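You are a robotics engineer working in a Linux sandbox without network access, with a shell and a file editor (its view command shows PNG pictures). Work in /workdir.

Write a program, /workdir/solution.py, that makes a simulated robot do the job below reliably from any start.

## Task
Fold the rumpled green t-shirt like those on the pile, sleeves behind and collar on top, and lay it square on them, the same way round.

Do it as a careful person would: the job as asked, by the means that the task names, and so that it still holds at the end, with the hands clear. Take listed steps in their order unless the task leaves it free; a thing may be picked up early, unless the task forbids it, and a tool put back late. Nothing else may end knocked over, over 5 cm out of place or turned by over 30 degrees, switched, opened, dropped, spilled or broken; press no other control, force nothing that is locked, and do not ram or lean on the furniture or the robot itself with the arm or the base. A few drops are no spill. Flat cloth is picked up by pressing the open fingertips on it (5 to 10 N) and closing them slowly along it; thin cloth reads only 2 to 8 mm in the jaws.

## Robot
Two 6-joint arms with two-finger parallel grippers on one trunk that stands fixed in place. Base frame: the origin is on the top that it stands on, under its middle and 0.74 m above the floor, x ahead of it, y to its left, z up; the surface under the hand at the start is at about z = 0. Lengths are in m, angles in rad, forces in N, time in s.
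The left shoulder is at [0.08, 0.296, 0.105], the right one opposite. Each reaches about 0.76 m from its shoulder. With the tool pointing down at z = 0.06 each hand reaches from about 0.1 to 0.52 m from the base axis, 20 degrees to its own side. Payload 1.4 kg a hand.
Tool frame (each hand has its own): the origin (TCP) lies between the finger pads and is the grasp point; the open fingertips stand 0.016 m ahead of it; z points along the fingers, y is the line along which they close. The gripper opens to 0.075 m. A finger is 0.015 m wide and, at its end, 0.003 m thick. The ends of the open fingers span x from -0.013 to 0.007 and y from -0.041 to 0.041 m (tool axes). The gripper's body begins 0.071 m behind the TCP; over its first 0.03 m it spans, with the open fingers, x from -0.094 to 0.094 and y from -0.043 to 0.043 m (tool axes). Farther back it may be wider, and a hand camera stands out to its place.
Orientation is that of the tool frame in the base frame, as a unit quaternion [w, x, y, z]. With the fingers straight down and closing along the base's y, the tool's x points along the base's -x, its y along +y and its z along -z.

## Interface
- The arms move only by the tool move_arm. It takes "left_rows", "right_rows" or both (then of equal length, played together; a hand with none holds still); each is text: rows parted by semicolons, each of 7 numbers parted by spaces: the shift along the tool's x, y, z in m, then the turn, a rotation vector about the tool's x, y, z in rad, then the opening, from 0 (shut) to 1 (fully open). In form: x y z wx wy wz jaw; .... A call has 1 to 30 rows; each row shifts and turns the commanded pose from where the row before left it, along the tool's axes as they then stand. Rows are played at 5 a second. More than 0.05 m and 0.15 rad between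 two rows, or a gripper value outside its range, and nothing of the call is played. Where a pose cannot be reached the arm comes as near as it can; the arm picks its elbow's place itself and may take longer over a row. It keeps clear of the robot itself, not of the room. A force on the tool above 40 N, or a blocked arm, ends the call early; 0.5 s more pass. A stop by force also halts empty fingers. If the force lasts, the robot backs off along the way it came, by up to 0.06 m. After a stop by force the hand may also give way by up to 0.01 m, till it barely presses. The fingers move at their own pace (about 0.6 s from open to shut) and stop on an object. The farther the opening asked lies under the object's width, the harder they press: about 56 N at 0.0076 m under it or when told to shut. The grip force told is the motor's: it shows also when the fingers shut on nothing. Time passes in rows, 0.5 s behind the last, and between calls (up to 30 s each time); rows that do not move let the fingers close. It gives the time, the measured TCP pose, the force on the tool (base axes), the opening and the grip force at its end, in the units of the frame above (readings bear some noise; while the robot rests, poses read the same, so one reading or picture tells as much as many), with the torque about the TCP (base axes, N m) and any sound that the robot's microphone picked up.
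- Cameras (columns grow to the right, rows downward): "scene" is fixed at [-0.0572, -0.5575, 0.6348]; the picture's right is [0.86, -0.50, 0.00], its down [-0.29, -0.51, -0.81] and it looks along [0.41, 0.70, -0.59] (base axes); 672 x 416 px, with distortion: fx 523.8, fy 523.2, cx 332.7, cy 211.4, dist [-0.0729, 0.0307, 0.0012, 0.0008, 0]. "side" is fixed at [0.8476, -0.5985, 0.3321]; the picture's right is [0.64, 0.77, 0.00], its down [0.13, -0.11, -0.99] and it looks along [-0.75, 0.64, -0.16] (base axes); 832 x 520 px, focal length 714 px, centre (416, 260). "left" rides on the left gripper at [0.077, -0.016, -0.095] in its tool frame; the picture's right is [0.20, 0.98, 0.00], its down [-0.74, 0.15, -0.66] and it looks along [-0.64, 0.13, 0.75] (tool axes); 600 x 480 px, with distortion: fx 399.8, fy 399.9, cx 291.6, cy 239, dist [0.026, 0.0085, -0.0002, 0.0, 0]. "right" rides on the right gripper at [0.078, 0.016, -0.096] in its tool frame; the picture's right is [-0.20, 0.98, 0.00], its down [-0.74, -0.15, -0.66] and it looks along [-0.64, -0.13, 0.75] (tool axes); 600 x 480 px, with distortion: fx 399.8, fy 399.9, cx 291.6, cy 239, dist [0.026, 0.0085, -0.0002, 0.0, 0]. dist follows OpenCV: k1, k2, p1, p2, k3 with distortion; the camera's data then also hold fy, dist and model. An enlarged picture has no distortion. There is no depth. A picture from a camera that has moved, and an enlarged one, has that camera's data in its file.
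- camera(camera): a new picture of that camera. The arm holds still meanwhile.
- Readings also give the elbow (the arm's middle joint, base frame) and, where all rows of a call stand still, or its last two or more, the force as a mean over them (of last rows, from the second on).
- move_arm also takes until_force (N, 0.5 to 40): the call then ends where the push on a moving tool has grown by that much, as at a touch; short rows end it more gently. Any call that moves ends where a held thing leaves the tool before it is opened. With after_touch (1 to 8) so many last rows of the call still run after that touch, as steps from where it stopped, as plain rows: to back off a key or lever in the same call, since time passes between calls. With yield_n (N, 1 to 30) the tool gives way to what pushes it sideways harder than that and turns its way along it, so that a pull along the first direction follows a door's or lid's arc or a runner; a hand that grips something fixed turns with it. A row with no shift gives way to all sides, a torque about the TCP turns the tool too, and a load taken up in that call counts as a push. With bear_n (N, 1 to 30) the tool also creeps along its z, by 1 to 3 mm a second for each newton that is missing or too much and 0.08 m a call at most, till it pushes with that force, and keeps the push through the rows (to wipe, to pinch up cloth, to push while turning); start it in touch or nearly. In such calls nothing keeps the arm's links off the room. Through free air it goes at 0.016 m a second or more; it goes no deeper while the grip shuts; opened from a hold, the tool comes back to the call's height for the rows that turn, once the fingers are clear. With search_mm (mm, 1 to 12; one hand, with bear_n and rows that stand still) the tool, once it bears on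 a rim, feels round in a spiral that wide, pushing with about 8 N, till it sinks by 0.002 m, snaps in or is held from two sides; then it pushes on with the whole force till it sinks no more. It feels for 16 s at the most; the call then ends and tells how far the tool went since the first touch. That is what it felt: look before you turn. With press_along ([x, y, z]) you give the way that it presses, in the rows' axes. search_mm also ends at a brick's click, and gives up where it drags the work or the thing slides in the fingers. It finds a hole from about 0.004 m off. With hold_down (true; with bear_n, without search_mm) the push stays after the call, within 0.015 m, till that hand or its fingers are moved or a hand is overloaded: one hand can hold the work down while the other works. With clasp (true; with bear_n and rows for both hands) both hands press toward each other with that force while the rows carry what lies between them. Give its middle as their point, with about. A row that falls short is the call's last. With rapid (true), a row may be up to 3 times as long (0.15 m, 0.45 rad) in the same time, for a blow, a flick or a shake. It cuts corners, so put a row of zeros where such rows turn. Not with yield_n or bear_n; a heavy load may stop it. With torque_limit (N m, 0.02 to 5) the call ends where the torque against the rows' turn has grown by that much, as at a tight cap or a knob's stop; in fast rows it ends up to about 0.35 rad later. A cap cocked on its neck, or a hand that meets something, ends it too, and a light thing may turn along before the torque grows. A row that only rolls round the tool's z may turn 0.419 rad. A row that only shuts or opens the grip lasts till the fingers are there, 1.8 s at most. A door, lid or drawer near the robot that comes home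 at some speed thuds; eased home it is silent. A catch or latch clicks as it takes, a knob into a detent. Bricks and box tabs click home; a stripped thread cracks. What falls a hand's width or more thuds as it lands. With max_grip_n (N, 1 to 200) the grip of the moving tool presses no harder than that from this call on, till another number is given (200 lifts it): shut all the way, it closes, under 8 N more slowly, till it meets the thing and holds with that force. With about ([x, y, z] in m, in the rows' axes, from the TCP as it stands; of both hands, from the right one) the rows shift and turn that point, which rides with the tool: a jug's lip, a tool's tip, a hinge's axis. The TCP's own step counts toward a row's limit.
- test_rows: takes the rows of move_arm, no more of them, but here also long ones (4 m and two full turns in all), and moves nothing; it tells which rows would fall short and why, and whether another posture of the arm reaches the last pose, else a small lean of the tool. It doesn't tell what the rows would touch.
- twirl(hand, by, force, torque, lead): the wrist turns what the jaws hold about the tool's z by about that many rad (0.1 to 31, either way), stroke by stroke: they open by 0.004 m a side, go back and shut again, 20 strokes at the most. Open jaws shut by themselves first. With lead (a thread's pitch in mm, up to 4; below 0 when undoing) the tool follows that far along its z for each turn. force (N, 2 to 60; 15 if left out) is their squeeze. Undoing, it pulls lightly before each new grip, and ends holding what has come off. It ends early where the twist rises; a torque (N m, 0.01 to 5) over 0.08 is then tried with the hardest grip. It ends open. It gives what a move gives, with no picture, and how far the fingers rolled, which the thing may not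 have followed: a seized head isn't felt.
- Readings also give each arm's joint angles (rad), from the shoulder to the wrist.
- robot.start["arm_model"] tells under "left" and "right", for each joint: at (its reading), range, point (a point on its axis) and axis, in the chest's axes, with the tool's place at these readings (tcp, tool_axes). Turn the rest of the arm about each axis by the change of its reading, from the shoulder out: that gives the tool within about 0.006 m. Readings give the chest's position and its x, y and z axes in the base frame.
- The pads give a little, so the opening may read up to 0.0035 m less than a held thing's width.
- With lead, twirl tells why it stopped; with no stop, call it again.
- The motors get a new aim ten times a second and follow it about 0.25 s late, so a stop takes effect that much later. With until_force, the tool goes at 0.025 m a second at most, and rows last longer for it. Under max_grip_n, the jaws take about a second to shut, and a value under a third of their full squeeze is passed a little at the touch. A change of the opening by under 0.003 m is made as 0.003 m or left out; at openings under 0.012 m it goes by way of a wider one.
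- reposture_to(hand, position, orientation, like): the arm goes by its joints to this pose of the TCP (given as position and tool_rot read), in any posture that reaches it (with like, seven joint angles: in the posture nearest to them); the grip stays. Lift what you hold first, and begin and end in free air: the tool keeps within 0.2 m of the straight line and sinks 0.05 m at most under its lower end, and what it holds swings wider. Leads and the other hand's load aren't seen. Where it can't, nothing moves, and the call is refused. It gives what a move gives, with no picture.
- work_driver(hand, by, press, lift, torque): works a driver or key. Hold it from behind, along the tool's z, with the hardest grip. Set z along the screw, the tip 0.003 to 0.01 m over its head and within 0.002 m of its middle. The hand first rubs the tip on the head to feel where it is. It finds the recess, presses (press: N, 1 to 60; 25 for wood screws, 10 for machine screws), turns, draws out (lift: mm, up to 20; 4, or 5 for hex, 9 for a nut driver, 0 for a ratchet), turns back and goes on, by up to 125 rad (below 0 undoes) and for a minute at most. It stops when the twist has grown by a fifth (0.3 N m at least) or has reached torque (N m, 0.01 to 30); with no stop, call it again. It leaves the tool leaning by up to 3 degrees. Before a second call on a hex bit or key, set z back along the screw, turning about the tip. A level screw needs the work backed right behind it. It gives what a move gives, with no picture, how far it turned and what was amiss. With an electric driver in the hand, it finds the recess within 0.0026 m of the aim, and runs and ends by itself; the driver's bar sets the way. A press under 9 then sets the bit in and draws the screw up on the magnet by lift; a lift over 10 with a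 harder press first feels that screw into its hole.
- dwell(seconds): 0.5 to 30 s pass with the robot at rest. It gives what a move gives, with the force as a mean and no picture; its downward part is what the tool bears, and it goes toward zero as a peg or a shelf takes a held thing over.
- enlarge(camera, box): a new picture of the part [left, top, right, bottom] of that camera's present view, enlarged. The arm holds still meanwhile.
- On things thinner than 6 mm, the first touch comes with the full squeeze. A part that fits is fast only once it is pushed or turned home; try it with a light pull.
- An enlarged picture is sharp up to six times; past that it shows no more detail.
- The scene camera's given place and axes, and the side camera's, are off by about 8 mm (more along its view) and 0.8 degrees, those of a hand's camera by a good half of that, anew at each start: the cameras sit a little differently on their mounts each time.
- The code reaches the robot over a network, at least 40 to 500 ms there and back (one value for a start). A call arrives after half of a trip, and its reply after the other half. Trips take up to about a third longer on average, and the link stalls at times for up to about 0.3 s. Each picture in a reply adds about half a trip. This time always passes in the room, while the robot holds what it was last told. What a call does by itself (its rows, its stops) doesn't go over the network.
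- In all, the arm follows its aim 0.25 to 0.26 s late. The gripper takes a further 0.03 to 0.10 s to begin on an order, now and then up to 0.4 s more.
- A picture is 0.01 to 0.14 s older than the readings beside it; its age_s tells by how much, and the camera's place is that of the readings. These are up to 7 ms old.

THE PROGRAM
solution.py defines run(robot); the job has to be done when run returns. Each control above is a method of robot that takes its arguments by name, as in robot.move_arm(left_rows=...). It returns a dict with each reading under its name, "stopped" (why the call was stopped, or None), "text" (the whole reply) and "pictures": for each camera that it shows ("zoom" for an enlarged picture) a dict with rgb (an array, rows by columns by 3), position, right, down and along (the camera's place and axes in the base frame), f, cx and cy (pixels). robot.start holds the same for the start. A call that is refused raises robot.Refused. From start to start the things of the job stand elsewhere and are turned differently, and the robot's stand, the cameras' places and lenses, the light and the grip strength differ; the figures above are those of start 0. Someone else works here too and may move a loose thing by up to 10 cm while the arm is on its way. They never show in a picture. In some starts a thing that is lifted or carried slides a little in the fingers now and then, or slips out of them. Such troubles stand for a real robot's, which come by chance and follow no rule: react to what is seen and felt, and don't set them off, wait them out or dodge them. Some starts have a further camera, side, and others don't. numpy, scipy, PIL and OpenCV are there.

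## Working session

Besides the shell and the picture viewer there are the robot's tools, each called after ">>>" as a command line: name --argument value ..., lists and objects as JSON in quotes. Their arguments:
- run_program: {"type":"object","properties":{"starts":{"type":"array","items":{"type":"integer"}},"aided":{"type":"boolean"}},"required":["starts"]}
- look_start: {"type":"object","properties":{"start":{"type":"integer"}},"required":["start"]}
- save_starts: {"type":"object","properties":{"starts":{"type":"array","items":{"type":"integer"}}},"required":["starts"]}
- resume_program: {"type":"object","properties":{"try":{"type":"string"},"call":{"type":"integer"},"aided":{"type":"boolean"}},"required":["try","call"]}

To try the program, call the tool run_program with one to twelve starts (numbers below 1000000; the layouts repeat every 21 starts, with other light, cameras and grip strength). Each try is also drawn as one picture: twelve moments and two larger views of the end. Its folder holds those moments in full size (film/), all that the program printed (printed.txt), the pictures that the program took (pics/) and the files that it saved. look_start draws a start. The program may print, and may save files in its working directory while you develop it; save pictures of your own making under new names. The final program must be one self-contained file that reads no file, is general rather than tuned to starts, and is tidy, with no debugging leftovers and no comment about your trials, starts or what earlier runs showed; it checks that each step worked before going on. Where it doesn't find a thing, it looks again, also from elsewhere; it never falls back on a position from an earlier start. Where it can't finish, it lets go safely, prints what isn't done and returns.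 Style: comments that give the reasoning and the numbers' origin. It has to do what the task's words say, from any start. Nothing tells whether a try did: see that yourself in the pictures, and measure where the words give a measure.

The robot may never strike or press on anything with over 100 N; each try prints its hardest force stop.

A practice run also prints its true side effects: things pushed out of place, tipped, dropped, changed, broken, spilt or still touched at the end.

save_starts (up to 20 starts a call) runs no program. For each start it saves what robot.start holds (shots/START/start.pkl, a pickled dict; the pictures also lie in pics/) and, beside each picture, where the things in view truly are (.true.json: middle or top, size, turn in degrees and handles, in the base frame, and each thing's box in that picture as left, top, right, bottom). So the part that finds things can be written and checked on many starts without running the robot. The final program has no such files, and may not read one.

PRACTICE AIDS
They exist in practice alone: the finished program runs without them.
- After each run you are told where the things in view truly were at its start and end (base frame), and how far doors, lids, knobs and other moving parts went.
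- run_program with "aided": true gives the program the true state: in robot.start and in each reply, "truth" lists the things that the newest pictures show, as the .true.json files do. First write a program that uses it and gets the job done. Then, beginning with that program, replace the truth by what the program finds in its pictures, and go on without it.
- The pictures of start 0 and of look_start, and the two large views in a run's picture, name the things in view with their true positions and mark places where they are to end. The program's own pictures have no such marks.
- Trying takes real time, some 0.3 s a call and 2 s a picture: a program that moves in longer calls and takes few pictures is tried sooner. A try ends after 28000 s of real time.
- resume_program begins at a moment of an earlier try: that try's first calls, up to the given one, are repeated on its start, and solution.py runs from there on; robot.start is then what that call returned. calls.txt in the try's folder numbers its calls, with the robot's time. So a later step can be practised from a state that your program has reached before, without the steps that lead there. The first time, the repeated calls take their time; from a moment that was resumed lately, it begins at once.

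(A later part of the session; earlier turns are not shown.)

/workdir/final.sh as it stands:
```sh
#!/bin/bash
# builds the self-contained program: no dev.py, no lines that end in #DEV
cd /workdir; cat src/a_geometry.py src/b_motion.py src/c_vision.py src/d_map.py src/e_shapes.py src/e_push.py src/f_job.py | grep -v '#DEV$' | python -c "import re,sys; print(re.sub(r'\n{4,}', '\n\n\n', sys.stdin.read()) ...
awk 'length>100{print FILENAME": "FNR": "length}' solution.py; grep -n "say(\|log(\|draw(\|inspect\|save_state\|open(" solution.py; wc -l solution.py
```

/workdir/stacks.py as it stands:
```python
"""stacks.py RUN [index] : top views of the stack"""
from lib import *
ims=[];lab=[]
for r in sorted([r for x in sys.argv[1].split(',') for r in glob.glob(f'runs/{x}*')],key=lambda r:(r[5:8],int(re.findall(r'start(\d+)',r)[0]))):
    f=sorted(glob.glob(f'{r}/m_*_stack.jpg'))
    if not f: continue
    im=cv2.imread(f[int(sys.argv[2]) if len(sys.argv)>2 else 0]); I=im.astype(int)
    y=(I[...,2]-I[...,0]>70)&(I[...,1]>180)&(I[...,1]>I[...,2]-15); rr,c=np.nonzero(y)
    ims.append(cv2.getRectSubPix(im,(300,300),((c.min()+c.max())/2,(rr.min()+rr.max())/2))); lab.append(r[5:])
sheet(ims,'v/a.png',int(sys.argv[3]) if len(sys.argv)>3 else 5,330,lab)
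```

>>> run_program --starts '[42001,42002,42005,42007,42008,42011]' --aided true

```text
start 42001: the program ran to its end; ended at 319 s after 159 calls; force stops 0; side effects: tee pile was pushed out of place; picture: runs/065_start42001/film.png
truly, at the start (base frame, m): green t-shirt middle [0.238, 0.058, 0.009], its own corners (two of the hem, then the upper outer ends) [[0.043, 0.021, 0.002], [0.248, -0.102, 0.002], [0.404, -0.069, 0.002], [0.142, 0.273, 0.003]], the middle of its top edge [0.38, 0.155, 0.002], 63% lying open; folded green t-shirt middle [0.506, -0.296, 0.031], turned -44.0 degrees; folded green t-shirt middle [0.519, -0.294, 0.01], turned -46.0 degrees
truly, at the end (base frame, m): green t-shirt middle [0.386, -0.234, 0.053], its own corners (two of the hem, then the upper outer ends) [[0.393, -0.155, 0.043], [0.428, -0.154, 0.052], [0.4, -0.201, 0.043], [0.443, -0.215, 0.055]], the middle of its top edge [0.394, -0.125, 0.044], 28% lying open; folded green t-shirt middle [0.388, -0.225, 0.031], turned -10.0 degrees; folded green t-shirt middle [0.4, -0.22, 0.01], turned -13.0 degrees
flat 0.0037 0.418 [0.28  0.004 0.003]
half 0.0055 0.23 -0.008 0.0112
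over -121 108 -99 96 size [219. 186.] out [8. 6.] [-45.  11.  50.]

start 42002: the program ran to its end; ended at 383 s after 176 calls; force stops 0; side effects: tee pile was pushed out of place; picture: runs/065_start42002/film.png
truly, at the start (base frame, m): green t-shirt middle [0.291, -0.058, 0.009], its own corners (two of the hem, then the upper outer ends) [[0.174, 0.104, 0.002], [0.151, -0.135, 0.002], [0.247, -0.262, 0.002], [0.444, 0.121, 0.003]], the middle of its top edge [0.44, -0.145, 0.002], 63% lying open; folded green t-shirt middle [0.248, -0.467, 0.031], turned -89.0 degrees; folded green t-shirt middle [0.259, -0.474, 0.01], turned -91.0 degrees
truly, at the end (base frame, m): green t-shirt middle [0.367, -0.257, 0.052], its own corners (two of the hem, then the upper outer ends) [[0.373, -0.155, 0.043], [0.383, -0.197, 0.043], [0.341, -0.264, 0.043], [0.403, -0.215, 0.05]], the middle of its top edge [0.408, -0.15, 0.044], 29% lying open; folded green t-shirt middle [0.379, -0.232, 0.031], turned -15.0 degrees; folded green t-shirt middle [0.39, -0.225, 0.01], turned -17.0 degrees
flat 0.004 0.424 [ 0.28  -0.017  0.003]
half 0.0059 0.23 -0.004 0.0126
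over -146 99 -94 100 size [229. 189.] out [8. 4.] [-62.   4.  50.]
Not done: the shirt is not folded neatly on the pile: it overhangs the pile

start 42005: the program ran to its end; ended at 356 s after 147 calls; force stops 0; side effects: tee pile was pushed out of place; picture: runs/065_start42005/film.png
truly, at the start (base frame, m): green t-shirt middle [0.228, -0.015, 0.009], its own corners (two of the hem, then the upper outer ends) [[0.035, -0.062, 0.002], [0.247, -0.174, 0.002], [0.401, -0.133, 0.002], [0.121, 0.195, 0.003]], the middle of its top edge [0.365, 0.09, 0.002], 64% lying open; folded green t-shirt middle [0.506, -0.296, 0.031], turned -44.0 degrees; folded green t-shirt middle [0.519, -0.294, 0.01], turned -46.0 degrees
truly, at the end (base frame, m): green t-shirt middle [0.365, -0.222, 0.054], its own corners (two of the hem, then the upper outer ends) [[0.375, -0.143, 0.047], [0.382, -0.152, 0.043], [0.311, -0.193, 0.043], [0.41, -0.195, 0.057]], the middle of its top edge [0.38, -0.106, 0.043], 27% lying open; folded green t-shirt middle [0.375, -0.214, 0.031], turned -8.0 degrees; folded green t-shirt middle [0.386, -0.208, 0.01], turned -11.0 degrees
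flat 0.0008 0.429 [ 0.282 -0.011  0.003]
half 0.0051 0.236 -0.004 0.013
over -124 112 -89 101 size [227. 186.] out [6. 2.] [-39.   3.  50.]

start 42007: the program ran to its end; ended at 357 s after 155 calls; force stops 0; side effects: tee pile was pushed out of place; picture: runs/065_start42007/film.png
truly, at the start (base frame, m): green t-shirt middle [0.238, 0.024, 0.009], its own corners (two of the hem, then the upper outer ends) [[0.043, 0.065, 0.002], [0.187, -0.127, 0.002], [0.343, -0.156, 0.002], [0.231, 0.26, 0.003]], the middle of its top edge [0.407, 0.06, 0.002], 64% lying open; folded green t-shirt middle [0.506, -0.296, 0.031], turned -44.0 degrees; folded green t-shirt middle [0.519, -0.294, 0.01], turned -46.0 degrees
truly, at the end (base frame, m): green t-shirt middle [0.358, -0.237, 0.056], its own corners (two of the hem, then the upper outer ends) [[0.347, -0.136, 0.046], [0.367, -0.177, 0.043], [0.341, -0.222, 0.043], [0.382, -0.186, 0.06]], the middle of its top edge [0.383, -0.13, 0.043], 25% lying open; folded green t-shirt middle [0.375, -0.226, 0.031], turned -11.0 degrees; folded green t-shirt middle [0.394, -0.224, 0.01], turned -15.0 degrees
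flat 0.0013 0.432 [ 0.283 -0.013  0.003]
half 0.0046 0.232 0.0 0.0112
over -122 102 -98 109 size [213. 200.] out [6. 5.] [-34.  22.  50.]

start 42008: the program ran to its end; ended at 319 s after 158 calls; force stops 0; side effects: tee pile was pushed out of place; picture: runs/065_start42008/film.png
truly, at the start (base frame, m): green t-shirt middle [0.244, -0.036, 0.009], its own corners (two of the hem, then the upper outer ends) [[0.055, -0.098, 0.002], [0.275, -0.193, 0.002], [0.425, -0.14, 0.002], [0.119, 0.164, 0.003]], the middle of its top edge [0.371, 0.08, 0.002], 64% lying open; folded green t-shirt middle [0.506, -0.296, 0.031], turned -44.0 degrees; folded green t-shirt middle [0.519, -0.294, 0.01], turned -46.0 degrees
truly, at the end (base frame, m): green t-shirt middle [0.371, -0.233, 0.051], its own corners (two of the hem, then the upper outer ends) [[0.359, -0.128, 0.045], [0.392, -0.167, 0.043], [0.351, -0.223, 0.042], [0.393, -0.22, 0.049]], the middle of its top edge [0.395, -0.121, 0.044], 30% lying open; folded green t-shirt middle [0.388, -0.215, 0.031], turned -8.0 degrees; folded green t-shirt middle [0.4, -0.21, 0.01], turned -12.0 degrees
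flat 0.0018 0.43 [ 0.283 -0.006  0.003]
half 0.0032 0.222 0.006 0.0103
over -136 103 -94 115 size [219. 203.] out [7. 5.] [-53.  17.  50.]

start 42011: the program ran to its end; ended at 344 s after 160 calls; force stops 0; side effects: tee pile was pushed out of place; picture: runs/065_start42011/film.png
truly, at the start (base frame, m): green t-shirt middle [0.269, -0.09, 0.009], its own corners (two of the hem, then the upper outer ends) [[0.076, -0.136, 0.002], [0.287, -0.249, 0.002], [0.441, -0.209, 0.002], [0.163, 0.12, 0.003]], the middle of its top edge [0.407, 0.014, 0.002], 64% lying open; folded green t-shirt middle [0.541, -0.331, 0.031], turned -44.0 degrees; folded green t-shirt middle [0.554, -0.329, 0.01], turned -46.0 degrees
truly, at the end (base frame, m): green t-shirt middle [0.363, -0.231, 0.054], its own corners (two of the hem, then the upper outer ends) [[0.383, -0.163, 0.043], [0.399, -0.151, 0.043], [0.351, -0.198, 0.043], [0.403, -0.227, 0.052]], the middle of its top edge [0.383, -0.117, 0.043], 29% lying open; folded green t-shirt middle [0.373, -0.225, 0.031], turned -10.0 degrees; folded green t-shirt middle [0.388, -0.22, 0.01], turned -13.0 degrees
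flat 0.0013 0.43 [ 0.281 -0.009  0.003]
half 0.0054 0.233 -0.006 0.0112
over -121 112 -98 104 size [224. 193.] out [9. 4.] [-42.  10.  50.]
```

```bash
cd /workdir && d=$(ls runs | tail -1 | cut -c1-3); python stacks.py $d 0 6; ./final.sh
```

```text
1326 solution.py
```

View /workdir/v/a.png

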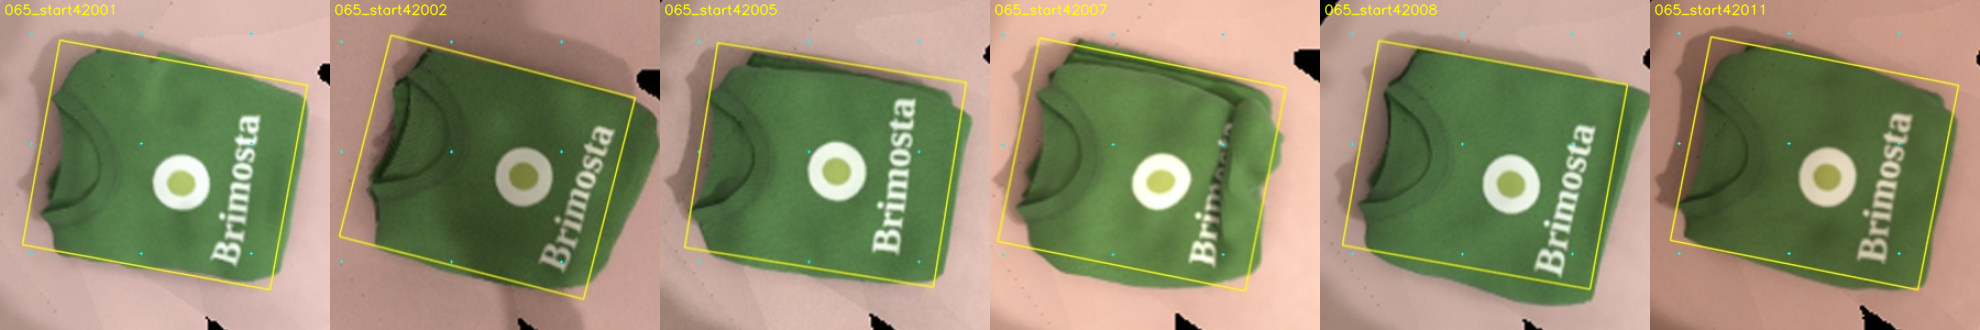

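```bash
cd /workdir && ./final.sh && wc -l solution.py && python -m pyflakes solution.py 2>&1 | head; cp solution.py keep/final_066.py; echo '{"all":{}}' > variants.json; grep -n -i "DEV\|truth\|open(\|pickle\|json" solution.py | head
```

```text
1326 solution.py
1326 solution.py
python3.13: No module named pyflakes
```

```bash
cd /workdir && sed -n 1,420p solution.py
```

```text
"""Fold the rumpled t-shirt and lay it square on the pile.

1. The hand cameras survey the table; matching their views also calibrates the soft arms.
2. Both hands hang the shirt by its shoulders and lay it out smooth, face up.
3. They lift it across its middle and lay it down halved, the hem's half underneath.
4. The pile stands out of the left hand's reach, so the right hand slides it nearer.
5. Both hands lay the shirt on it in a Z, sides and sleeves underneath, and one pats it down.
6. The right hand pushes the pile back to where it stood.

Lengths are in metres; headings, leans and tilts in degrees; joint angles in radians.
"""
import re
from contextlib import suppress
from itertools import product

import cv2
import numpy as np
from scipy import ndimage
from scipy.spatial import cKDTree
from scipy.spatial.transform import Rotation

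HANDS = ("left", "right")
SIDE = {"left": 1, "right": -1}
UP = np.array([0.0, 0.0, 1.0])
TIP = 0.016        # the fingertips stand this far ahead of the TCP
FULL_GAP = 0.075   # the gripper's whole opening


class Trouble(Exception):
    """A step did not work out."""


# ---------------------------------------------------------------- geometry

def vec(*numbers):
    return np.array(numbers, float)


def turn(rotvec):
    return cv2.Rodrigues(np.array(rotvec, float))[0]


def rotvec(matrix):
    return Rotation.from_matrix(matrix).as_rotvec()


def along(degrees):
    """The level unit vector with this heading."""
    return vec(np.cos(np.radians(degrees)), np.sin(np.radians(degrees)), 0)


def heading(v):
    return np.degrees(np.arctan2(v[1], v[0]))


def wrap(degrees):
    return (degrees + 180) % 360 - 180


def tilted(axes, tilt, toward):
    """A hand's axes with its fingertips tilted toward a heading."""
    return turn(np.radians(tilt) * along(toward - 90)) @ axes


def tool(yaw, lean=0.0):
    """Fingers down and closing across the heading `yaw`; their tips lean toward that heading."""
    return tilted(turn(np.radians(yaw) * UP) @ np.diag([-1.0, 1.0, -1.0]), lean, yaw)


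def wrist_of(reach, z, lean):
    """Seen from the side, where the wrist lies from the shoulder, as outward + 1j * upward."""
    # The shoulder is 0.02 m out and 0.105 m up. Unleaned, the fingertips hang 0.257 m under the
    # wrist and 0.044 m nearer in.
    return reach - 0.02 + 1j * (z - 0.105) + complex(0.044, 0.257) * np.exp(1j * lean)


class Arm:
    """One arm's kinematics, from the model that the robot gives."""

    MOVING = [0, 1, 3, 4, 5, 6]   # the third of the seven readings belongs to no joint

    def __init__(self, model, chest):
        self.rest = np.array(model["at"])[self.MOVING]
        self.points = np.array(model["point"])[self.MOVING] + chest
        axes = np.array(model["axis"])[self.MOVING]
        self.axes = axes / np.linalg.norm(axes, axis=1, keepdims=True)
        self.tcp = np.array(model["tcp"]) + chest
        self.tool_axes = Rotation.from_matrix(np.array(model["tool_axes"]).T).as_matrix()
        # The margin keeps a trailing or sagging arm off its joints' ends.
        self.low, self.high = (np.array(model["range"])[self.MOVING] + [0.06, -0.06]).T
        # The elbow is straight at 0.24 rad; near there the arm stalls and misreads forces.
        self.low[2] = 0.62
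        self.foot = self.points[0] * [1, 1, 0]
        self.offset = np.zeros(6)   # true joint angles less the readings
        self.mount = np.zeros(6)    # the camera's true turn and shift on its mount
        self.in_picture = self.cast = None   # the gripper's pixels and the camera's colour cast

    def chain(self, q):
        """The tool's place and axes, and each joint's place and axis."""
        rot, shift, points, axes = np.eye(3), np.zeros(3), [], []
        for point, axis, angle in zip(self.points, self.axes, q - self.rest):
            points.append(rot @ point + shift)
            axes.append(rot @ axis)
            step = turn(axis * angle)
            shift = rot @ (point - step @ point) + shift
            rot = rot @ step
        return rot @ self.tcp + shift, rot @ self.tool_axes, np.array(points), np.array(axes)

    def pose(self, q):
        return self.chain(q)[:2]

    def within_reach(self, tip, axes):
        """The axes, leaned outward as far as a high or far place demands."""
        out = (tip - self.foot) * [1, 1, 0]
        reach = np.linalg.norm(out)
        lean = np.arctan2(axes[:, 2] @ out / reach, -axes[2, 2])
        for need in np.arange(lean, max(lean, np.pi / 2) + 0.005, 0.01):
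            wrist = wrist_of(reach, tip[2], need)   # two links of 0.26 m have to get it there
            if abs(wrist) < 0.49 and np.angle(wrist) - np.arccos(abs(wrist) / 0.52) < need + 0.07:
                break
        return turn((need - lean) * np.cross(out / reach, UP)) @ axes

    def reaches(self, tip, axes):
        return np.allclose(self.within_reach(tip, axes), axes)

    def cramped(self, tip, axes):
        """Whether the camera, which stands 0.1 m out from the hand, comes near the arm's foot."""
        return np.linalg.norm((tip + axes @ vec(0.1, 0, -0.12) - self.foot)[:2]) < 0.135

    def level(self, tip, yaw, lean):
        """A pose with both fingertips equally high: it leans only about their closing line."""
        outward = np.sign(along(yaw) @ (tip - self.foot))
        for more in range(50):
            axes = tool(yaw, lean + outward * more)
            if self.reaches(tip, axes):
                break
        return tip, axes

    def solve(self, tip, axes, q):
        """True joint angles for the fingertips' pose, from the guess q; the lean gives way."""
        axes = self.within_reach(tip, axes)
        place = tip - TIP * axes[:, 2]
        weight = 0.02   # m per rad: the place counts far more than the lean
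        low, high = self.low + self.offset, self.high + self.offset
        q = np.clip(q, low, high)
        for _ in range(40):
            p, rot, points, hinges = self.chain(q)
            error = np.r_[place - p, weight * rotvec(axes @ rot.T)]
            jacobian = np.r_[np.cross(hinges, p - points).T, weight * hinges.T]
            free = np.ones(6, bool)
            for _ in range(3):
                j = jacobian * free
                step = np.linalg.solve(j.T @ j + 2e-5 * np.eye(6), j.T @ error)
                stuck = ((q <= low) & (step < 0)) | ((q >= high) & (step > 0))
                if not stuck.any():
                    break
                free &= ~stuck
            size = np.abs(step).max()
            q = np.clip(q + step * 0.3 / max(size, 0.3), low, high)
            if size < 1e-3:
                break
        return q


# ---------------------------------------------------------------- moving

def raised(poses, by):
    return {h: (tip + by * UP, axes) for h, (tip, axes) in poses.items()}


class Hands:
    """Moves the fingertips in true coordinates, through the robot's relative rows."""

    def __init__(self, robot):
        self.robot, self.now = robot, robot.start
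        chest = np.array(self.now["chest position"])
        self.arms = {h: Arm(self.now["arm_model"][h], chest) for h in HANDS}
        # Rows count along the commanded axes, so these are tracked; the commanded place is
        # taken from the reading at each call, which cancels the soft joints' sag.
        self.aimed = {h: self.read_pose(h)[1] for h in HANDS}
        self.jaw = {h: 1.0 for h in HANDS}

    def readings(self, hand):
        return np.array(self.now[hand + "_joint angles"])[Arm.MOVING]

    def joints(self, hand):
        return self.readings(hand) + self.arms[hand].offset

    def read_pose(self, hand):
        w, x, y, z = self.now[hand + "_tool_rot"]
        return np.array(self.now[hand + "_position"]), Rotation.from_quat([x, y, z, w]).as_matrix()

    def pose(self, hand):
        """The fingertips' true place and the tool's true axes."""
        place, axes = self.arms[hand].pose(self.joints(hand))
        return place + TIP * axes[:, 2], axes

    def gap(self, hand):
        return self.now[hand + "_finger_gap"]

    def call(self, rows, **options):
        """One call of move_arm; a stop leaves the command where the tool is."""
        for h in rows:
            options[h + "_rows"] = ";".join(" ".join(f"{x:.5f}" for x in row) for row in rows[h])
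        try:
            self.now = self.robot.move_arm(**options)
            amiss = self.now["stopped"]
            if any(float(x) > 0.02 for x in re.findall(r"short by ([0-9.]+) m", self.now["text"])):
                amiss = amiss or "a pose is out of reach"
        except self.robot.Refused as refusal:
            amiss = f"a move was refused: {refusal}"
        if amiss:
            self.aimed.update({h: self.read_pose(h)[1] for h in rows})
            raise Trouble(amiss)

    def play(self, paths, **options):
        """Play equally long lists of true joint angles, in rows of under 0.05 m and 0.15 rad."""
        last = {h: (self.read_pose(h)[0], self.aimed[h]) for h in paths}
        rows = {h: [] for h in paths}
        for step in zip(*paths.values()):
            goal = {h: self.arms[h].pose(q - self.arms[h].offset) for h, q in zip(paths, step)}
            shift = {h: goal[h][0] - last[h][0] for h in paths}
            swing = {h: rotvec(last[h][1].T @ goal[h][1]) for h in paths}
            parts = 1 + int(max(max(np.linalg.norm(shift[h]) / 0.049,
                                    np.linalg.norm(swing[h]) / 0.148) for h in paths))
            for h in paths:
                rows[h] += [[*(shift[h] @ last[h][1] @ turn(swing[h] * k / parts) / parts),
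                             *(swing[h] / parts), self.jaw[h]] for k in range(parts)]
            last = goal
        self.aimed.update({h: last[h][1] for h in paths})
        for first in range(0, len(next(iter(rows.values()))), 30):
            self.call({h: rows[h][first:first + 30] for h in rows}, **options)

    def move(self, *waypoints, pace=0.04, **options):
        """Straight lines through waypoints {hand: (fingertips, axes)}, pace metres a row."""
        last = {h: self.pose(h) for h in waypoints[0]}
        paths = {h: [self.joints(h)] for h in last}
        for goal in waypoints:
            swing = {h: rotvec(last[h][1].T @ goal[h][1]) for h in last}
            steps = 1 + int(max(max(np.linalg.norm(goal[h][0] - last[h][0]) / pace,
                                    np.linalg.norm(swing[h]) / 0.13) for h in last))
            for share in np.arange(1, steps + 1) / steps:
                for h in last:
                    axes = last[h][1] @ turn(swing[h] * share)
                    tip = last[h][0] + (goal[h][0] - last[h][0]) * share
                    paths[h].append(self.arms[h].solve(tip, axes, paths[h][-1]))
            last = goal
        self.play({h: path[1:] for h, path in paths.items()}, **options)

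    def swing(self, goals):
        """Go to true joint angles {hand: q} by the joints, which never meets a joint's end."""
        steps = 1
        for h, q in goals.items():
            poses = [self.arms[h].pose(a) for a in np.linspace(self.joints(h), q, 9)]
            steps = max([steps] + [8 * max(np.linalg.norm(a[0] - b[0]) / 0.046,
                                           np.linalg.norm(rotvec(a[1].T @ b[1])) / 0.14)
                                   for a, b in zip(poses, poses[1:])])
        self.play({h: np.linspace(self.joints(h), q, int(steps) + 2)[1:] for h, q in goals.items()})

    def swing_to(self, goals):
        """Go to poses {hand: (fingertips, axes)} by the joints."""
        self.swing({h: self.arms[h].solve(tip, axes, self.guess(h, tip, axes))
                    for h, (tip, axes) in goals.items()})

    def guess(self, hand, tip, axes):
        """Of a few plain postures that face the place, the one whose tool is turned most alike."""
        arm = self.arms[hand]
        postures = [vec(0, 0, 1.6, 1.3, 1.57, roll) for roll in (-1.6, -0.8, 0, 0.8, 1.6)]
        for q in postures:
            q[0] = np.radians(heading(tip - arm.foot)) * arm.axes[0, 2]
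        return min(postures, key=lambda q: np.linalg.norm(rotvec(arm.pose(q)[1].T @ axes)))

    def settle(self, goals):
        """Friction leaves the tool some millimetres short: add what is missing, twice at most."""
        for _ in range(2):
            if all(np.linalg.norm(self.pose(h)[0] - tip) < 0.003 for h, (tip, _) in goals.items()):
                return
            self.move(goals)

    def rise(self, hands, by):
        self.move(raised({h: self.pose(h) for h in hands}, by))

    def stand(self, hands, rows=1, **options):
        self.call({h: [[0, 0, 0, 0, 0, 0, self.jaw[h]]] * rows for h in hands}, **options)

    def set_jaws(self, hands, gap):
        """The jaws go to this gap in the next move."""
        self.jaw.update({h: gap / FULL_GAP for h in hands})

    def bearing(self, hand, force):
        """The options of move_arm that keep the hand pressing straight down."""
        return {"bear_n": force, "press_along": [float(x) for x in -UP @ self.aimed[hand]]}

    def press(self, hand, z, force):
        """Creep down from just above the level z until the fingertips bear on what lies there."""
        for _ in range(9):
            before = self.pose(hand)[0][2]
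            self.stand([hand], 4, **self.bearing(hand, force))
            tip = self.pose(hand)[0]
            if tip[2] < z - 0.02:
                break
            if before - 0.002 < tip[2] < z + 0.02:
                return tip
        raise Trouble("the fingers did not come to rest where they should")

    def picture(self, hand):
        return self.readings(hand), self.robot.camera(camera=hand)["pictures"][hand]

    def view(self, hand):
        return View(self.arms[hand], *self.picture(hand))


# ---------------------------------------------------------------- seeing

CLOTH_Z = 0.003   # the outline of two flat layers of cloth lies about this high
# Without the camera's cast, the cloth's tint is 0.08 to 0.14 and the table's about -0.055.
GREEN, PINK = 0.05, -0.018


def tint_of(rgb):
    """Green less red as a share of all light: shadows and exposure do not change it."""
    smooth = cv2.GaussianBlur(rgb.astype(np.float32), (0, 0), 0.8)
    return (smooth[..., 1] - smooth[..., 0]) / (smooth.sum(2) + 20)


def own_hand(pictures):
    """The open gripper in a hand's pictures: its pixels, and its tint.

    It is what stays dark and not green. Since it is grey, its tint is the camera's colour cast.
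    """
    levels = np.array([cv2.GaussianBlur(picture["rgb"].max(2), (0, 0), 1) for picture in pictures])
    tints = np.array([tint_of(picture["rgb"]) for picture in pictures])
    dark = levels < 0.62 * np.percentile(levels, 80, axis=(1, 2), keepdims=True)
    cast = np.median(tints[:, dark.all(0)])
    mostly = (dark & (tints - cast < GREEN)).mean(0) > 0.7
    parts = ndimage.label(ndimage.binary_opening(mostly))[0]
    return ndimage.binary_fill_holes(np.isin(parts, parts[-1][parts[-1] > 0])), cast


class View:
    """A hand camera's picture, sorted into green cloth, its pale print, bare table and the rest."""

    def __init__(self, arm, readings, picture):
        self.arm, self.readings = arm, readings
        self.lens = np.array([[picture["f"], 0, picture["cx"]],
                              [0, picture.get("fy", picture["f"]), picture["cy"]], [0, 0, 1]])
        self.dist = np.array(picture.get("dist", np.zeros(5)), float)
        self.play = np.zeros(6)   # this posture's own turn and shift, from the joints' slack
        p, rot = arm.pose(readings)
        axes = np.array([picture["right"], picture["down"], picture["along"]]).T
        self.axes_on_tool = rot.T @ Rotation.from_matrix(axes).as_matrix()
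        self.place_on_tool = rot.T @ (np.array(picture["position"]) - p)

        red = picture["rgb"][..., 0]
        glare = red > 248   # overexposed, the table and the print turn white; the green never does
        tint = np.where(glare, 0, tint_of(picture["rgb"]) - arm.cast)
        clearance = ndimage.distance_transform_edt(~arm.in_picture)
        self.clear = clearance > 4
        green = ndimage.binary_opening((tint > GREEN) & self.clear, iterations=2)
        self.cloth = ndimage.binary_fill_holes(green)   # the print belongs to the cloth
        # A pixel a third on the white print has a tint under 0.08; so have creases, but are dark.
        self.pale = (tint < 0.08) & (red > 1.4 * np.median(red[green] if green.any() else red))
        bare = ndimage.binary_opening(((tint < PINK) | glare) & self.clear) & ~self.cloth
        self.table = ndimage.binary_propagation(bare & ~glare, mask=bare)

        edge = self.cloth & ~ndimage.binary_erosion(self.cloth, border_value=1)
        edge &= (ndimage.distance_transform_edt(~self.table) < 4.5) & (clearance > 8)
        rows, cols = (a[::4] for a in np.nonzero(edge))
        blur = cv2.GaussianBlur(self.cloth.astype(np.float32), (0, 0), 3)
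        inward = np.stack([g[rows, cols] for g in np.gradient(blur)[::-1]], 1)
        inward /= np.linalg.norm(inward, axis=1, keepdims=True) + 1e-9
        pixels = np.c_[cols, rows].astype(float)
        self.edge_rays = self.rays(pixels)
        self.tangent_rays = self.rays(pixels + inward[:, ::-1] * [1, -1])

    def fingertip_miss(self, mount):
        """How many pixels the two fingertips are seen from where this mount would show them."""
        tips = vec([0.007, -0.039, TIP], [0.007, 0.039, TIP]) - self.place_on_tool
        rows, cols = np.nonzero(self.arm.in_picture)
        seen = []
        for u, v in self._pixels(tips @ self.axes_on_tool):
            near = np.hypot(cols - u, rows - v) < 60
            top = near & (rows < rows[near].min() + 4)
            seen.append([cols[top].mean(), rows[top].min()])
        shown = self._pixels((tips - mount[3:]) @ turn(mount[:3]) @ self.axes_on_tool)
        return (shown - seen).ravel()

    def _pixels(self, seen):
        depth = np.maximum(seen[..., 2], 1e-3)
        x, y = seen[..., 0] / depth, seen[..., 1] / depth
        k1, k2, p1, p2, k3 = self.dist
        r2 = np.minimum(x * x + y * y, 2.0)
        scale = 1 + r2 * (k1 + r2 * (k2 + r2 * k3))
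        x, y = (x * scale + 2 * p1 * x * y + p2 * (r2 + 2 * x * x),
                y * scale + p1 * (r2 + 2 * y * y) + 2 * p2 * x * y)
        return np.stack([x, y], -1) * np.diag(self.lens)[:2] + self.lens[:2, 2]

    def rays(self, pixels):
        if len(pixels) == 0:
            return np.zeros((0, 3))
        flat = cv2.undistortPoints(pixels[:, None], self.lens, self.dist)[:, 0]
        return np.c_[flat, np.ones(len(flat))]

    def camera(self):
        """The camera's true place and axes, as well as they are known."""
        p, rot = self.arm.pose(self.readings + self.arm.offset)
        p, rot = p + self.play[3:], turn(self.play[:3]) @ rot
        return (p + rot @ (self.place_on_tool + self.arm.mount[3:]),
                rot @ turn(self.arm.mount[:3]) @ self.axes_on_tool)

    def project(self, points):
        place, axes = self.camera()
        return self._pixels((points - place) @ axes)

    def outline(self, z=CLOTH_Z):
        """The cloth's edge cast on the level z: points and their unit normals."""
        place, axes = self.camera()
        cast = []
        for rays in (self.edge_rays, self.tangent_rays):
            way = rays @ axes.T
```

>>> run_program --starts '[42012,42013,42014,42015,42016,42017,42018,42019,42020,42021,42022,42023]'

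```text
start 42012: the program ran to its end; ended at 331 s after 172 calls; force stops 0; side effects: none; picture: runs/066_start42012/film.png
truly, at the start (base frame, m): green t-shirt middle [0.219, -0.058, 0.009], its own corners (two of the hem, then the upper outer ends) [[0.033, -0.127, 0.002], [0.256, -0.214, 0.002], [0.404, -0.155, 0.002], [0.088, 0.138, 0.003]], the middle of its top edge [0.343, 0.062, 0.002], 64% lying open; folded green t-shirt middle [0.506, -0.296, 0.031], turned -44.0 degrees; folded green t-shirt middle [0.519, -0.294, 0.01], turned -46.0 degrees
truly, at the end (base frame, m): green t-shirt middle [0.5, -0.304, 0.054], its own corners (two of the hem, then the upper outer ends) [[0.558, -0.242, 0.045], [0.539, -0.259, 0.043], [0.51, -0.275, 0.043], [0.548, -0.315, 0.054]], the middle of its top edge [0.589, -0.234, 0.045], 28% lying open; folded green t-shirt middle [0.506, -0.295, 0.031], turned -51.0 degrees; folded green t-shirt middle [0.517, -0.291, 0.01], turned -53.0 degrees

start 42013: the program ran to its end; ended at 333 s after 155 calls; force stops 0; side effects: none; picture: runs/066_start42013/film.png
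truly, at the start (base frame, m): green t-shirt middle [0.229, -0.064, 0.009], its own corners (two of the hem, then the upper outer ends) [[0.033, -0.099, 0.002], [0.238, -0.224, 0.002], [0.394, -0.193, 0.002], [0.135, 0.151, 0.003]], the middle of its top edge [0.372, 0.032, 0.002], 64% lying open; folded green t-shirt middle [0.506, -0.296, 0.031], turned -44.0 degrees; folded green t-shirt middle [0.519, -0.294, 0.01], turned -46.0 degrees
truly, at the end (base frame, m): green t-shirt middle [0.495, -0.304, 0.053], its own corners (two of the hem, then the upper outer ends) [[0.568, -0.244, 0.045], [0.56, -0.258, 0.043], [0.487, -0.274, 0.044], [0.542, -0.316, 0.051]], the middle of its top edge [0.591, -0.239, 0.05], 28% lying open; folded green t-shirt middle [0.504, -0.303, 0.031], turned -54.0 degrees; folded green t-shirt middle [0.514, -0.294, 0.01], turned -53.0 degrees

start 42014: the program ran to its end; ended at 320 s after 166 calls; force stops 0; side effects: none; picture: runs/066_start42014/film.png
truly, at the start (base frame, m): green t-shirt middle [0.235, 0.057, 0.009], its own corners (two of the hem, then the upper outer ends) [[0.039, 0.095, 0.002], [0.186, -0.095, 0.002], [0.343, -0.122, 0.002], [0.224, 0.293, 0.003]], the middle of its top edge [0.403, 0.096, 0.002], 63% lying open; folded green t-shirt middle [0.506, -0.296, 0.031], turned -44.0 degrees; folded green t-shirt middle [0.519, -0.294, 0.01], turned -46.0 degrees
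truly, at the end (base frame, m): green t-shirt middle [0.497, -0.299, 0.054], its own corners (two of the hem, then the upper outer ends) [[0.565, -0.238, 0.051], [0.547, -0.244, 0.043], [0.49, -0.269, 0.042], [0.554, -0.294, 0.059]], the middle of its top edge [0.585, -0.226, 0.043], 26% lying open; folded green t-shirt middle [0.509, -0.293, 0.031], turned -45.0 degrees; folded green t-shirt middle [0.516, -0.281, 0.01], turned -45.0 degrees

start 42015: the program ran to its end; ended at 342 s after 158 calls; force stops 0; side effects: none; picture: runs/066_start42015/film.png
truly, at the start (base frame, m): green t-shirt middle [0.265, 0.02, 0.009], its own corners (two of the hem, then the upper outer ends) [[0.066, 0.007, 0.002], [0.256, -0.14, 0.002], [0.415, -0.126, 0.002], [0.195, 0.245, 0.003]], the middle of its top edge [0.418, 0.099, 0.002], 64% lying open; folded green t-shirt middle [0.506, -0.296, 0.031], turned -44.0 degrees; folded green t-shirt middle [0.519, -0.294, 0.01], turned -46.0 degrees
truly, at the end (base frame, m): green t-shirt middle [0.516, -0.292, 0.053], its own corners (two of the hem, then the upper outer ends) [[0.562, -0.23, 0.052], [0.566, -0.247, 0.043], [0.514, -0.255, 0.042], [0.571, -0.298, 0.052]], the middle of its top edge [0.6, -0.206, 0.043], 28% lying open; folded green t-shirt middle [0.528, -0.284, 0.031], turned -47.0 degrees; folded green t-shirt middle [0.531, -0.273, 0.01], turned -46.0 degrees

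start 42016: the program ran to its end; ended at 473 s after 228 calls; force stops 0; side effects: none; picture: runs/066_start42016/film.png
truly, at the start (base frame, m): green t-shirt middle [0.282, 0.003, 0.009], its own corners (two of the hem, then the upper outer ends) [[0.173, 0.17, 0.002], [0.138, -0.067, 0.002], [0.227, -0.199, 0.002], [0.444, 0.174, 0.003]], the middle of its top edge [0.425, -0.092, 0.002], 64% lying open; folded green t-shirt middle [0.298, -0.417, 0.031], turned -89.0 degrees; folded green t-shirt middle [0.309, -0.424, 0.01], turned -91.0 degrees
truly, at the end (base frame, m): green t-shirt middle [0.271, -0.427, 0.054], its own corners (two of the hem, then the upper outer ends) [[0.357, -0.423, 0.043], [0.346, -0.437, 0.043], [0.296, -0.409, 0.042], [0.301, -0.471, 0.057]], the middle of its top edge [0.39, -0.441, 0.043], 27% lying open; folded green t-shirt middle [0.283, -0.426, 0.031], turned -95.0 degrees; folded green t-shirt middle [0.295, -0.428, 0.01], turned -94.0 degrees

start 42017: the program ran to its end; ended at 421 s after 236 calls; force stops 0; side effects: none; picture: runs/066_start42017/film.png
truly, at the start (base frame, m): green t-shirt middle [0.279, -0.172, 0.009], its own corners (two of the hem, then the upper outer ends) [[0.107, -0.072, 0.002], [0.182, -0.3, 0.002], [0.322, -0.377, 0.002], [0.347, 0.054, 0.003]], the middle of its top edge [0.45, -0.191, 0.002], 64% lying open; folded green t-shirt middle [0.198, -0.517, 0.031], turned -89.0 degrees; folded green t-shirt middle [0.209, -0.524, 0.01], turned -91.0 degrees
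truly, at the end (base frame, m): green t-shirt middle [0.198, -0.5, 0.053], its own corners (two of the hem, then the upper outer ends) [[0.282, -0.474, 0.043], [0.278, -0.49, 0.043], [0.214, -0.48, 0.043], [0.223, -0.522, 0.06]], the middle of its top edge [0.302, -0.478, 0.044], 28% lying open; folded green t-shirt middle [0.205, -0.509, 0.031], turned -77.0 degrees; folded green t-shirt middle [0.21, -0.516, 0.01], turned -80.0 degrees

start 42018: the program ran to its end; ended at 315 s after 159 calls; force stops 0; side effects: none; picture: runs/066_start42018/film.png
truly, at the start (base frame, m): green t-shirt middle [0.208, -0.052, 0.009], its own corners (two of the hem, then the upper outer ends) [[0.009, -0.068, 0.002], [0.202, -0.212, 0.002], [0.36, -0.195, 0.002], [0.134, 0.172, 0.003]], the middle of its top edge [0.359, 0.031, 0.002], 63% lying open; folded green t-shirt middle [0.506, -0.296, 0.031], turned -44.0 degrees; folded green t-shirt middle [0.519, -0.294, 0.01], turned -46.0 degrees
truly, at the end (base frame, m): green t-shirt middle [0.499, -0.296, 0.054], its own corners (two of the hem, then the upper outer ends) [[0.552, -0.24, 0.047], [0.552, -0.231, 0.043], [0.509, -0.261, 0.043], [0.542, -0.294, 0.058]], the middle of its top edge [0.571, -0.216, 0.045], 26% lying open; folded green t-shirt middle [0.506, -0.3, 0.031], turned -44.0 degrees; folded green t-shirt middle [0.508, -0.285, 0.01], turned -44.0 degrees

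start 42019: the program ran to its end; ended at 507 s after 225 calls; force stops 0; side effects: none; picture: runs/066_start42019/film.png
truly, at the start (base frame, m): green t-shirt middle [0.3, 0.038, 0.009], its own corners (two of the hem, then the upper outer ends) [[0.129, 0.14, 0.002], [0.202, -0.089, 0.002], [0.341, -0.167, 0.002], [0.37, 0.263, 0.003]], the middle of its top edge [0.471, 0.017, 0.002], 64% lying open; folded green t-shirt middle [0.298, -0.417, 0.031], turned -89.0 degrees; folded green t-shirt middle [0.309, -0.424, 0.01], turned -91.0 degrees
truly, at the end (base frame, m): green t-shirt middle [0.307, -0.429, 0.053], its own corners (two of the hem, then the upper outer ends) [[0.399, -0.415, 0.043], [0.386, -0.433, 0.043], [0.312, -0.4, 0.042], [0.337, -0.47, 0.051]], the middle of its top edge [0.418, -0.429, 0.043], 28% lying open; folded green t-shirt middle [0.319, -0.428, 0.031], turned -88.0 degrees; folded green t-shirt middle [0.325, -0.426, 0.01], turned -91.0 degrees

start 42020: the program ran to its end; ended at 368 s after 173 calls; force stops 0; side effects: none; picture: runs/066_start42020/film.png
truly, at the start (base frame, m): green t-shirt middle [0.235, 0.037, 0.009], its own corners (two of the hem, then the upper outer ends) [[0.037, 0.022, 0.002], [0.228, -0.123, 0.002], [0.387, -0.107, 0.002], [0.163, 0.261, 0.003]], the middle of its top edge [0.387, 0.118, 0.002], 63% lying open; folded green t-shirt middle [0.506, -0.296, 0.031], turned -44.0 degrees; folded green t-shirt middle [0.519, -0.294, 0.01], turned -46.0 degrees
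truly, at the end (base frame, m): green t-shirt middle [0.494, -0.294, 0.053], its own corners (two of the hem, then the upper outer ends) [[0.557, -0.23, 0.045], [0.546, -0.246, 0.043], [0.475, -0.251, 0.043], [0.539, -0.302, 0.051]], the middle of its top edge [0.581, -0.213, 0.043], 28% lying open; folded green t-shirt middle [0.506, -0.295, 0.031], turned -52.0 degrees; folded green t-shirt middle [0.512, -0.284, 0.01], turned -50.0 degrees

start 42021: the program ran to its end; ended at 360 s after 168 calls; force stops 0; side effects: none; picture: runs/066_start42021/film.png
truly, at the start (base frame, m): green t-shirt middle [0.252, 0.024, 0.009], its own corners (two of the hem, then the upper outer ends) [[0.054, 0.009, 0.002], [0.245, -0.136, 0.002], [0.403, -0.12, 0.002], [0.18, 0.248, 0.003]], the middle of its top edge [0.404, 0.105, 0.002], 64% lying open; folded green t-shirt middle [0.506, -0.296, 0.031], turned -44.0 degrees; folded green t-shirt middle [0.519, -0.294, 0.01], turned -46.0 degrees
truly, at the end (base frame, m): green t-shirt middle [0.494, -0.287, 0.054], its own corners (two of the hem, then the upper outer ends) [[0.55, -0.207, 0.051], [0.54, -0.245, 0.043], [0.482, -0.252, 0.043], [0.535, -0.279, 0.051]], the middle of its top edge [0.591, -0.225, 0.043], 27% lying open; folded green t-shirt middle [0.512, -0.276, 0.031], turned -56.0 degrees; folded green t-shirt middle [0.521, -0.266, 0.01], turned -52.0 degrees

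start 42022: the program ran to its end; ended at 322 s after 171 calls; force stops 0; side effects: none; picture: runs/066_start42022/film.png
truly, at the start (base frame, m): green t-shirt middle [0.238, 0.058, 0.009], its own corners (two of the hem, then the upper outer ends) [[0.043, 0.021, 0.002], [0.248, -0.102, 0.002], [0.404, -0.069, 0.002], [0.142, 0.273, 0.003]], the middle of its top edge [0.38, 0.155, 0.002], 63% lying open; folded green t-shirt middle [0.506, -0.296, 0.031], turned -44.0 degrees; folded green t-shirt middle [0.519, -0.294, 0.01], turned -46.0 degrees
truly, at the end (base frame, m): green t-shirt middle [0.503, -0.288, 0.055], its own corners (two of the hem, then the upper outer ends) [[0.553, -0.216, 0.049], [0.543, -0.224, 0.043], [0.53, -0.272, 0.043], [0.518, -0.292, 0.059]], the middle of its top edge [0.588, -0.22, 0.043], 27% lying open; folded green t-shirt middle [0.512, -0.292, 0.031], turned -46.0 degrees; folded green t-shirt middle [0.515, -0.277, 0.01], turned -45.0 degrees

start 42023: the program ran to its end; ended at 472 s after 251 calls; force stops 0; side effects: none; picture: runs/066_start42023/film.png
truly, at the start (base frame, m): green t-shirt middle [0.291, -0.058, 0.009], its own corners (two of the hem, then the upper outer ends) [[0.174, 0.104, 0.002], [0.151, -0.135, 0.002], [0.247, -0.262, 0.002], [0.444, 0.121, 0.003]], the middle of its top edge [0.44, -0.145, 0.002], 63% lying open; folded green t-shirt middle [0.248, -0.467, 0.031], turned -89.0 degrees; folded green t-shirt middle [0.259, -0.474, 0.01], turned -91.0 degrees
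truly, at the end (base frame, m): green t-shirt middle [0.24, -0.463, 0.054], its own corners (two of the hem, then the upper outer ends) [[0.317, -0.448, 0.043], [0.332, -0.48, 0.043], [0.272, -0.435, 0.042], [0.253, -0.498, 0.055]], the middle of its top edge [0.353, -0.455, 0.043], 28% lying open; folded green t-shirt middle [0.242, -0.466, 0.031], turned -90.0 degrees; folded green t-shirt middle [0.251, -0.461, 0.01], turned -90.0 degrees
```

>>> save_starts --starts '[42012,42013,42014,42015,42016,42017,42018,42019,42020,42021,42022,42023]'

```text
shots/42012: start.pkl, pics/000_scene.true.json, pics/000_right.true.json, pics/000_left.true.json, pics/000_side.true.json
shots/42013: start.pkl, pics/000_scene.true.json, pics/000_right.true.json, pics/000_left.true.json, pics/000_side.true.json
shots/42014: start.pkl, pics/000_scene.true.json, pics/000_right.true.json, pics/000_left.true.json, pics/000_side.true.json
shots/42015: start.pkl, pics/000_scene.true.json, pics/000_right.true.json, pics/000_left.true.json, pics/000_side.true.json
shots/42016: start.pkl, pics/000_scene.true.json, pics/000_right.true.json, pics/000_left.true.json, pics/000_side.true.json
shots/42017: start.pkl, pics/000_scene.true.json, pics/000_right.true.json, pics/000_left.true.json, pics/000_side.true.json
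shots/42018: start.pkl, pics/000_scene.true.json, pics/000_right.true.json, pics/000_left.true.json, pics/000_side.true.json
shots/42019: start.pkl, pics/000_scene.true.json, pics/000_right.true.json, pics/000_left.true.json, pics/000_side.true.json
shots/42020: start.pkl, pics/000_scene.true.json, pics/000_right.true.json, pics/000_left.true.json, pics/000_side.true.json
shots/42021: start.pkl, pics/000_scene.true.json, pics/000_right.true.json, pics/000_left.true.json, pics/000_side.true.json
shots/42022: start.pkl, pics/000_scene.true.json, pics/000_right.true.json, pics/000_left.true.json, pics/000_side.true.json
shots/42023: start.pkl, pics/000_scene.true.json, pics/000_right.true.json, pics/000_left.true.json, pics/000_side.true.json
```

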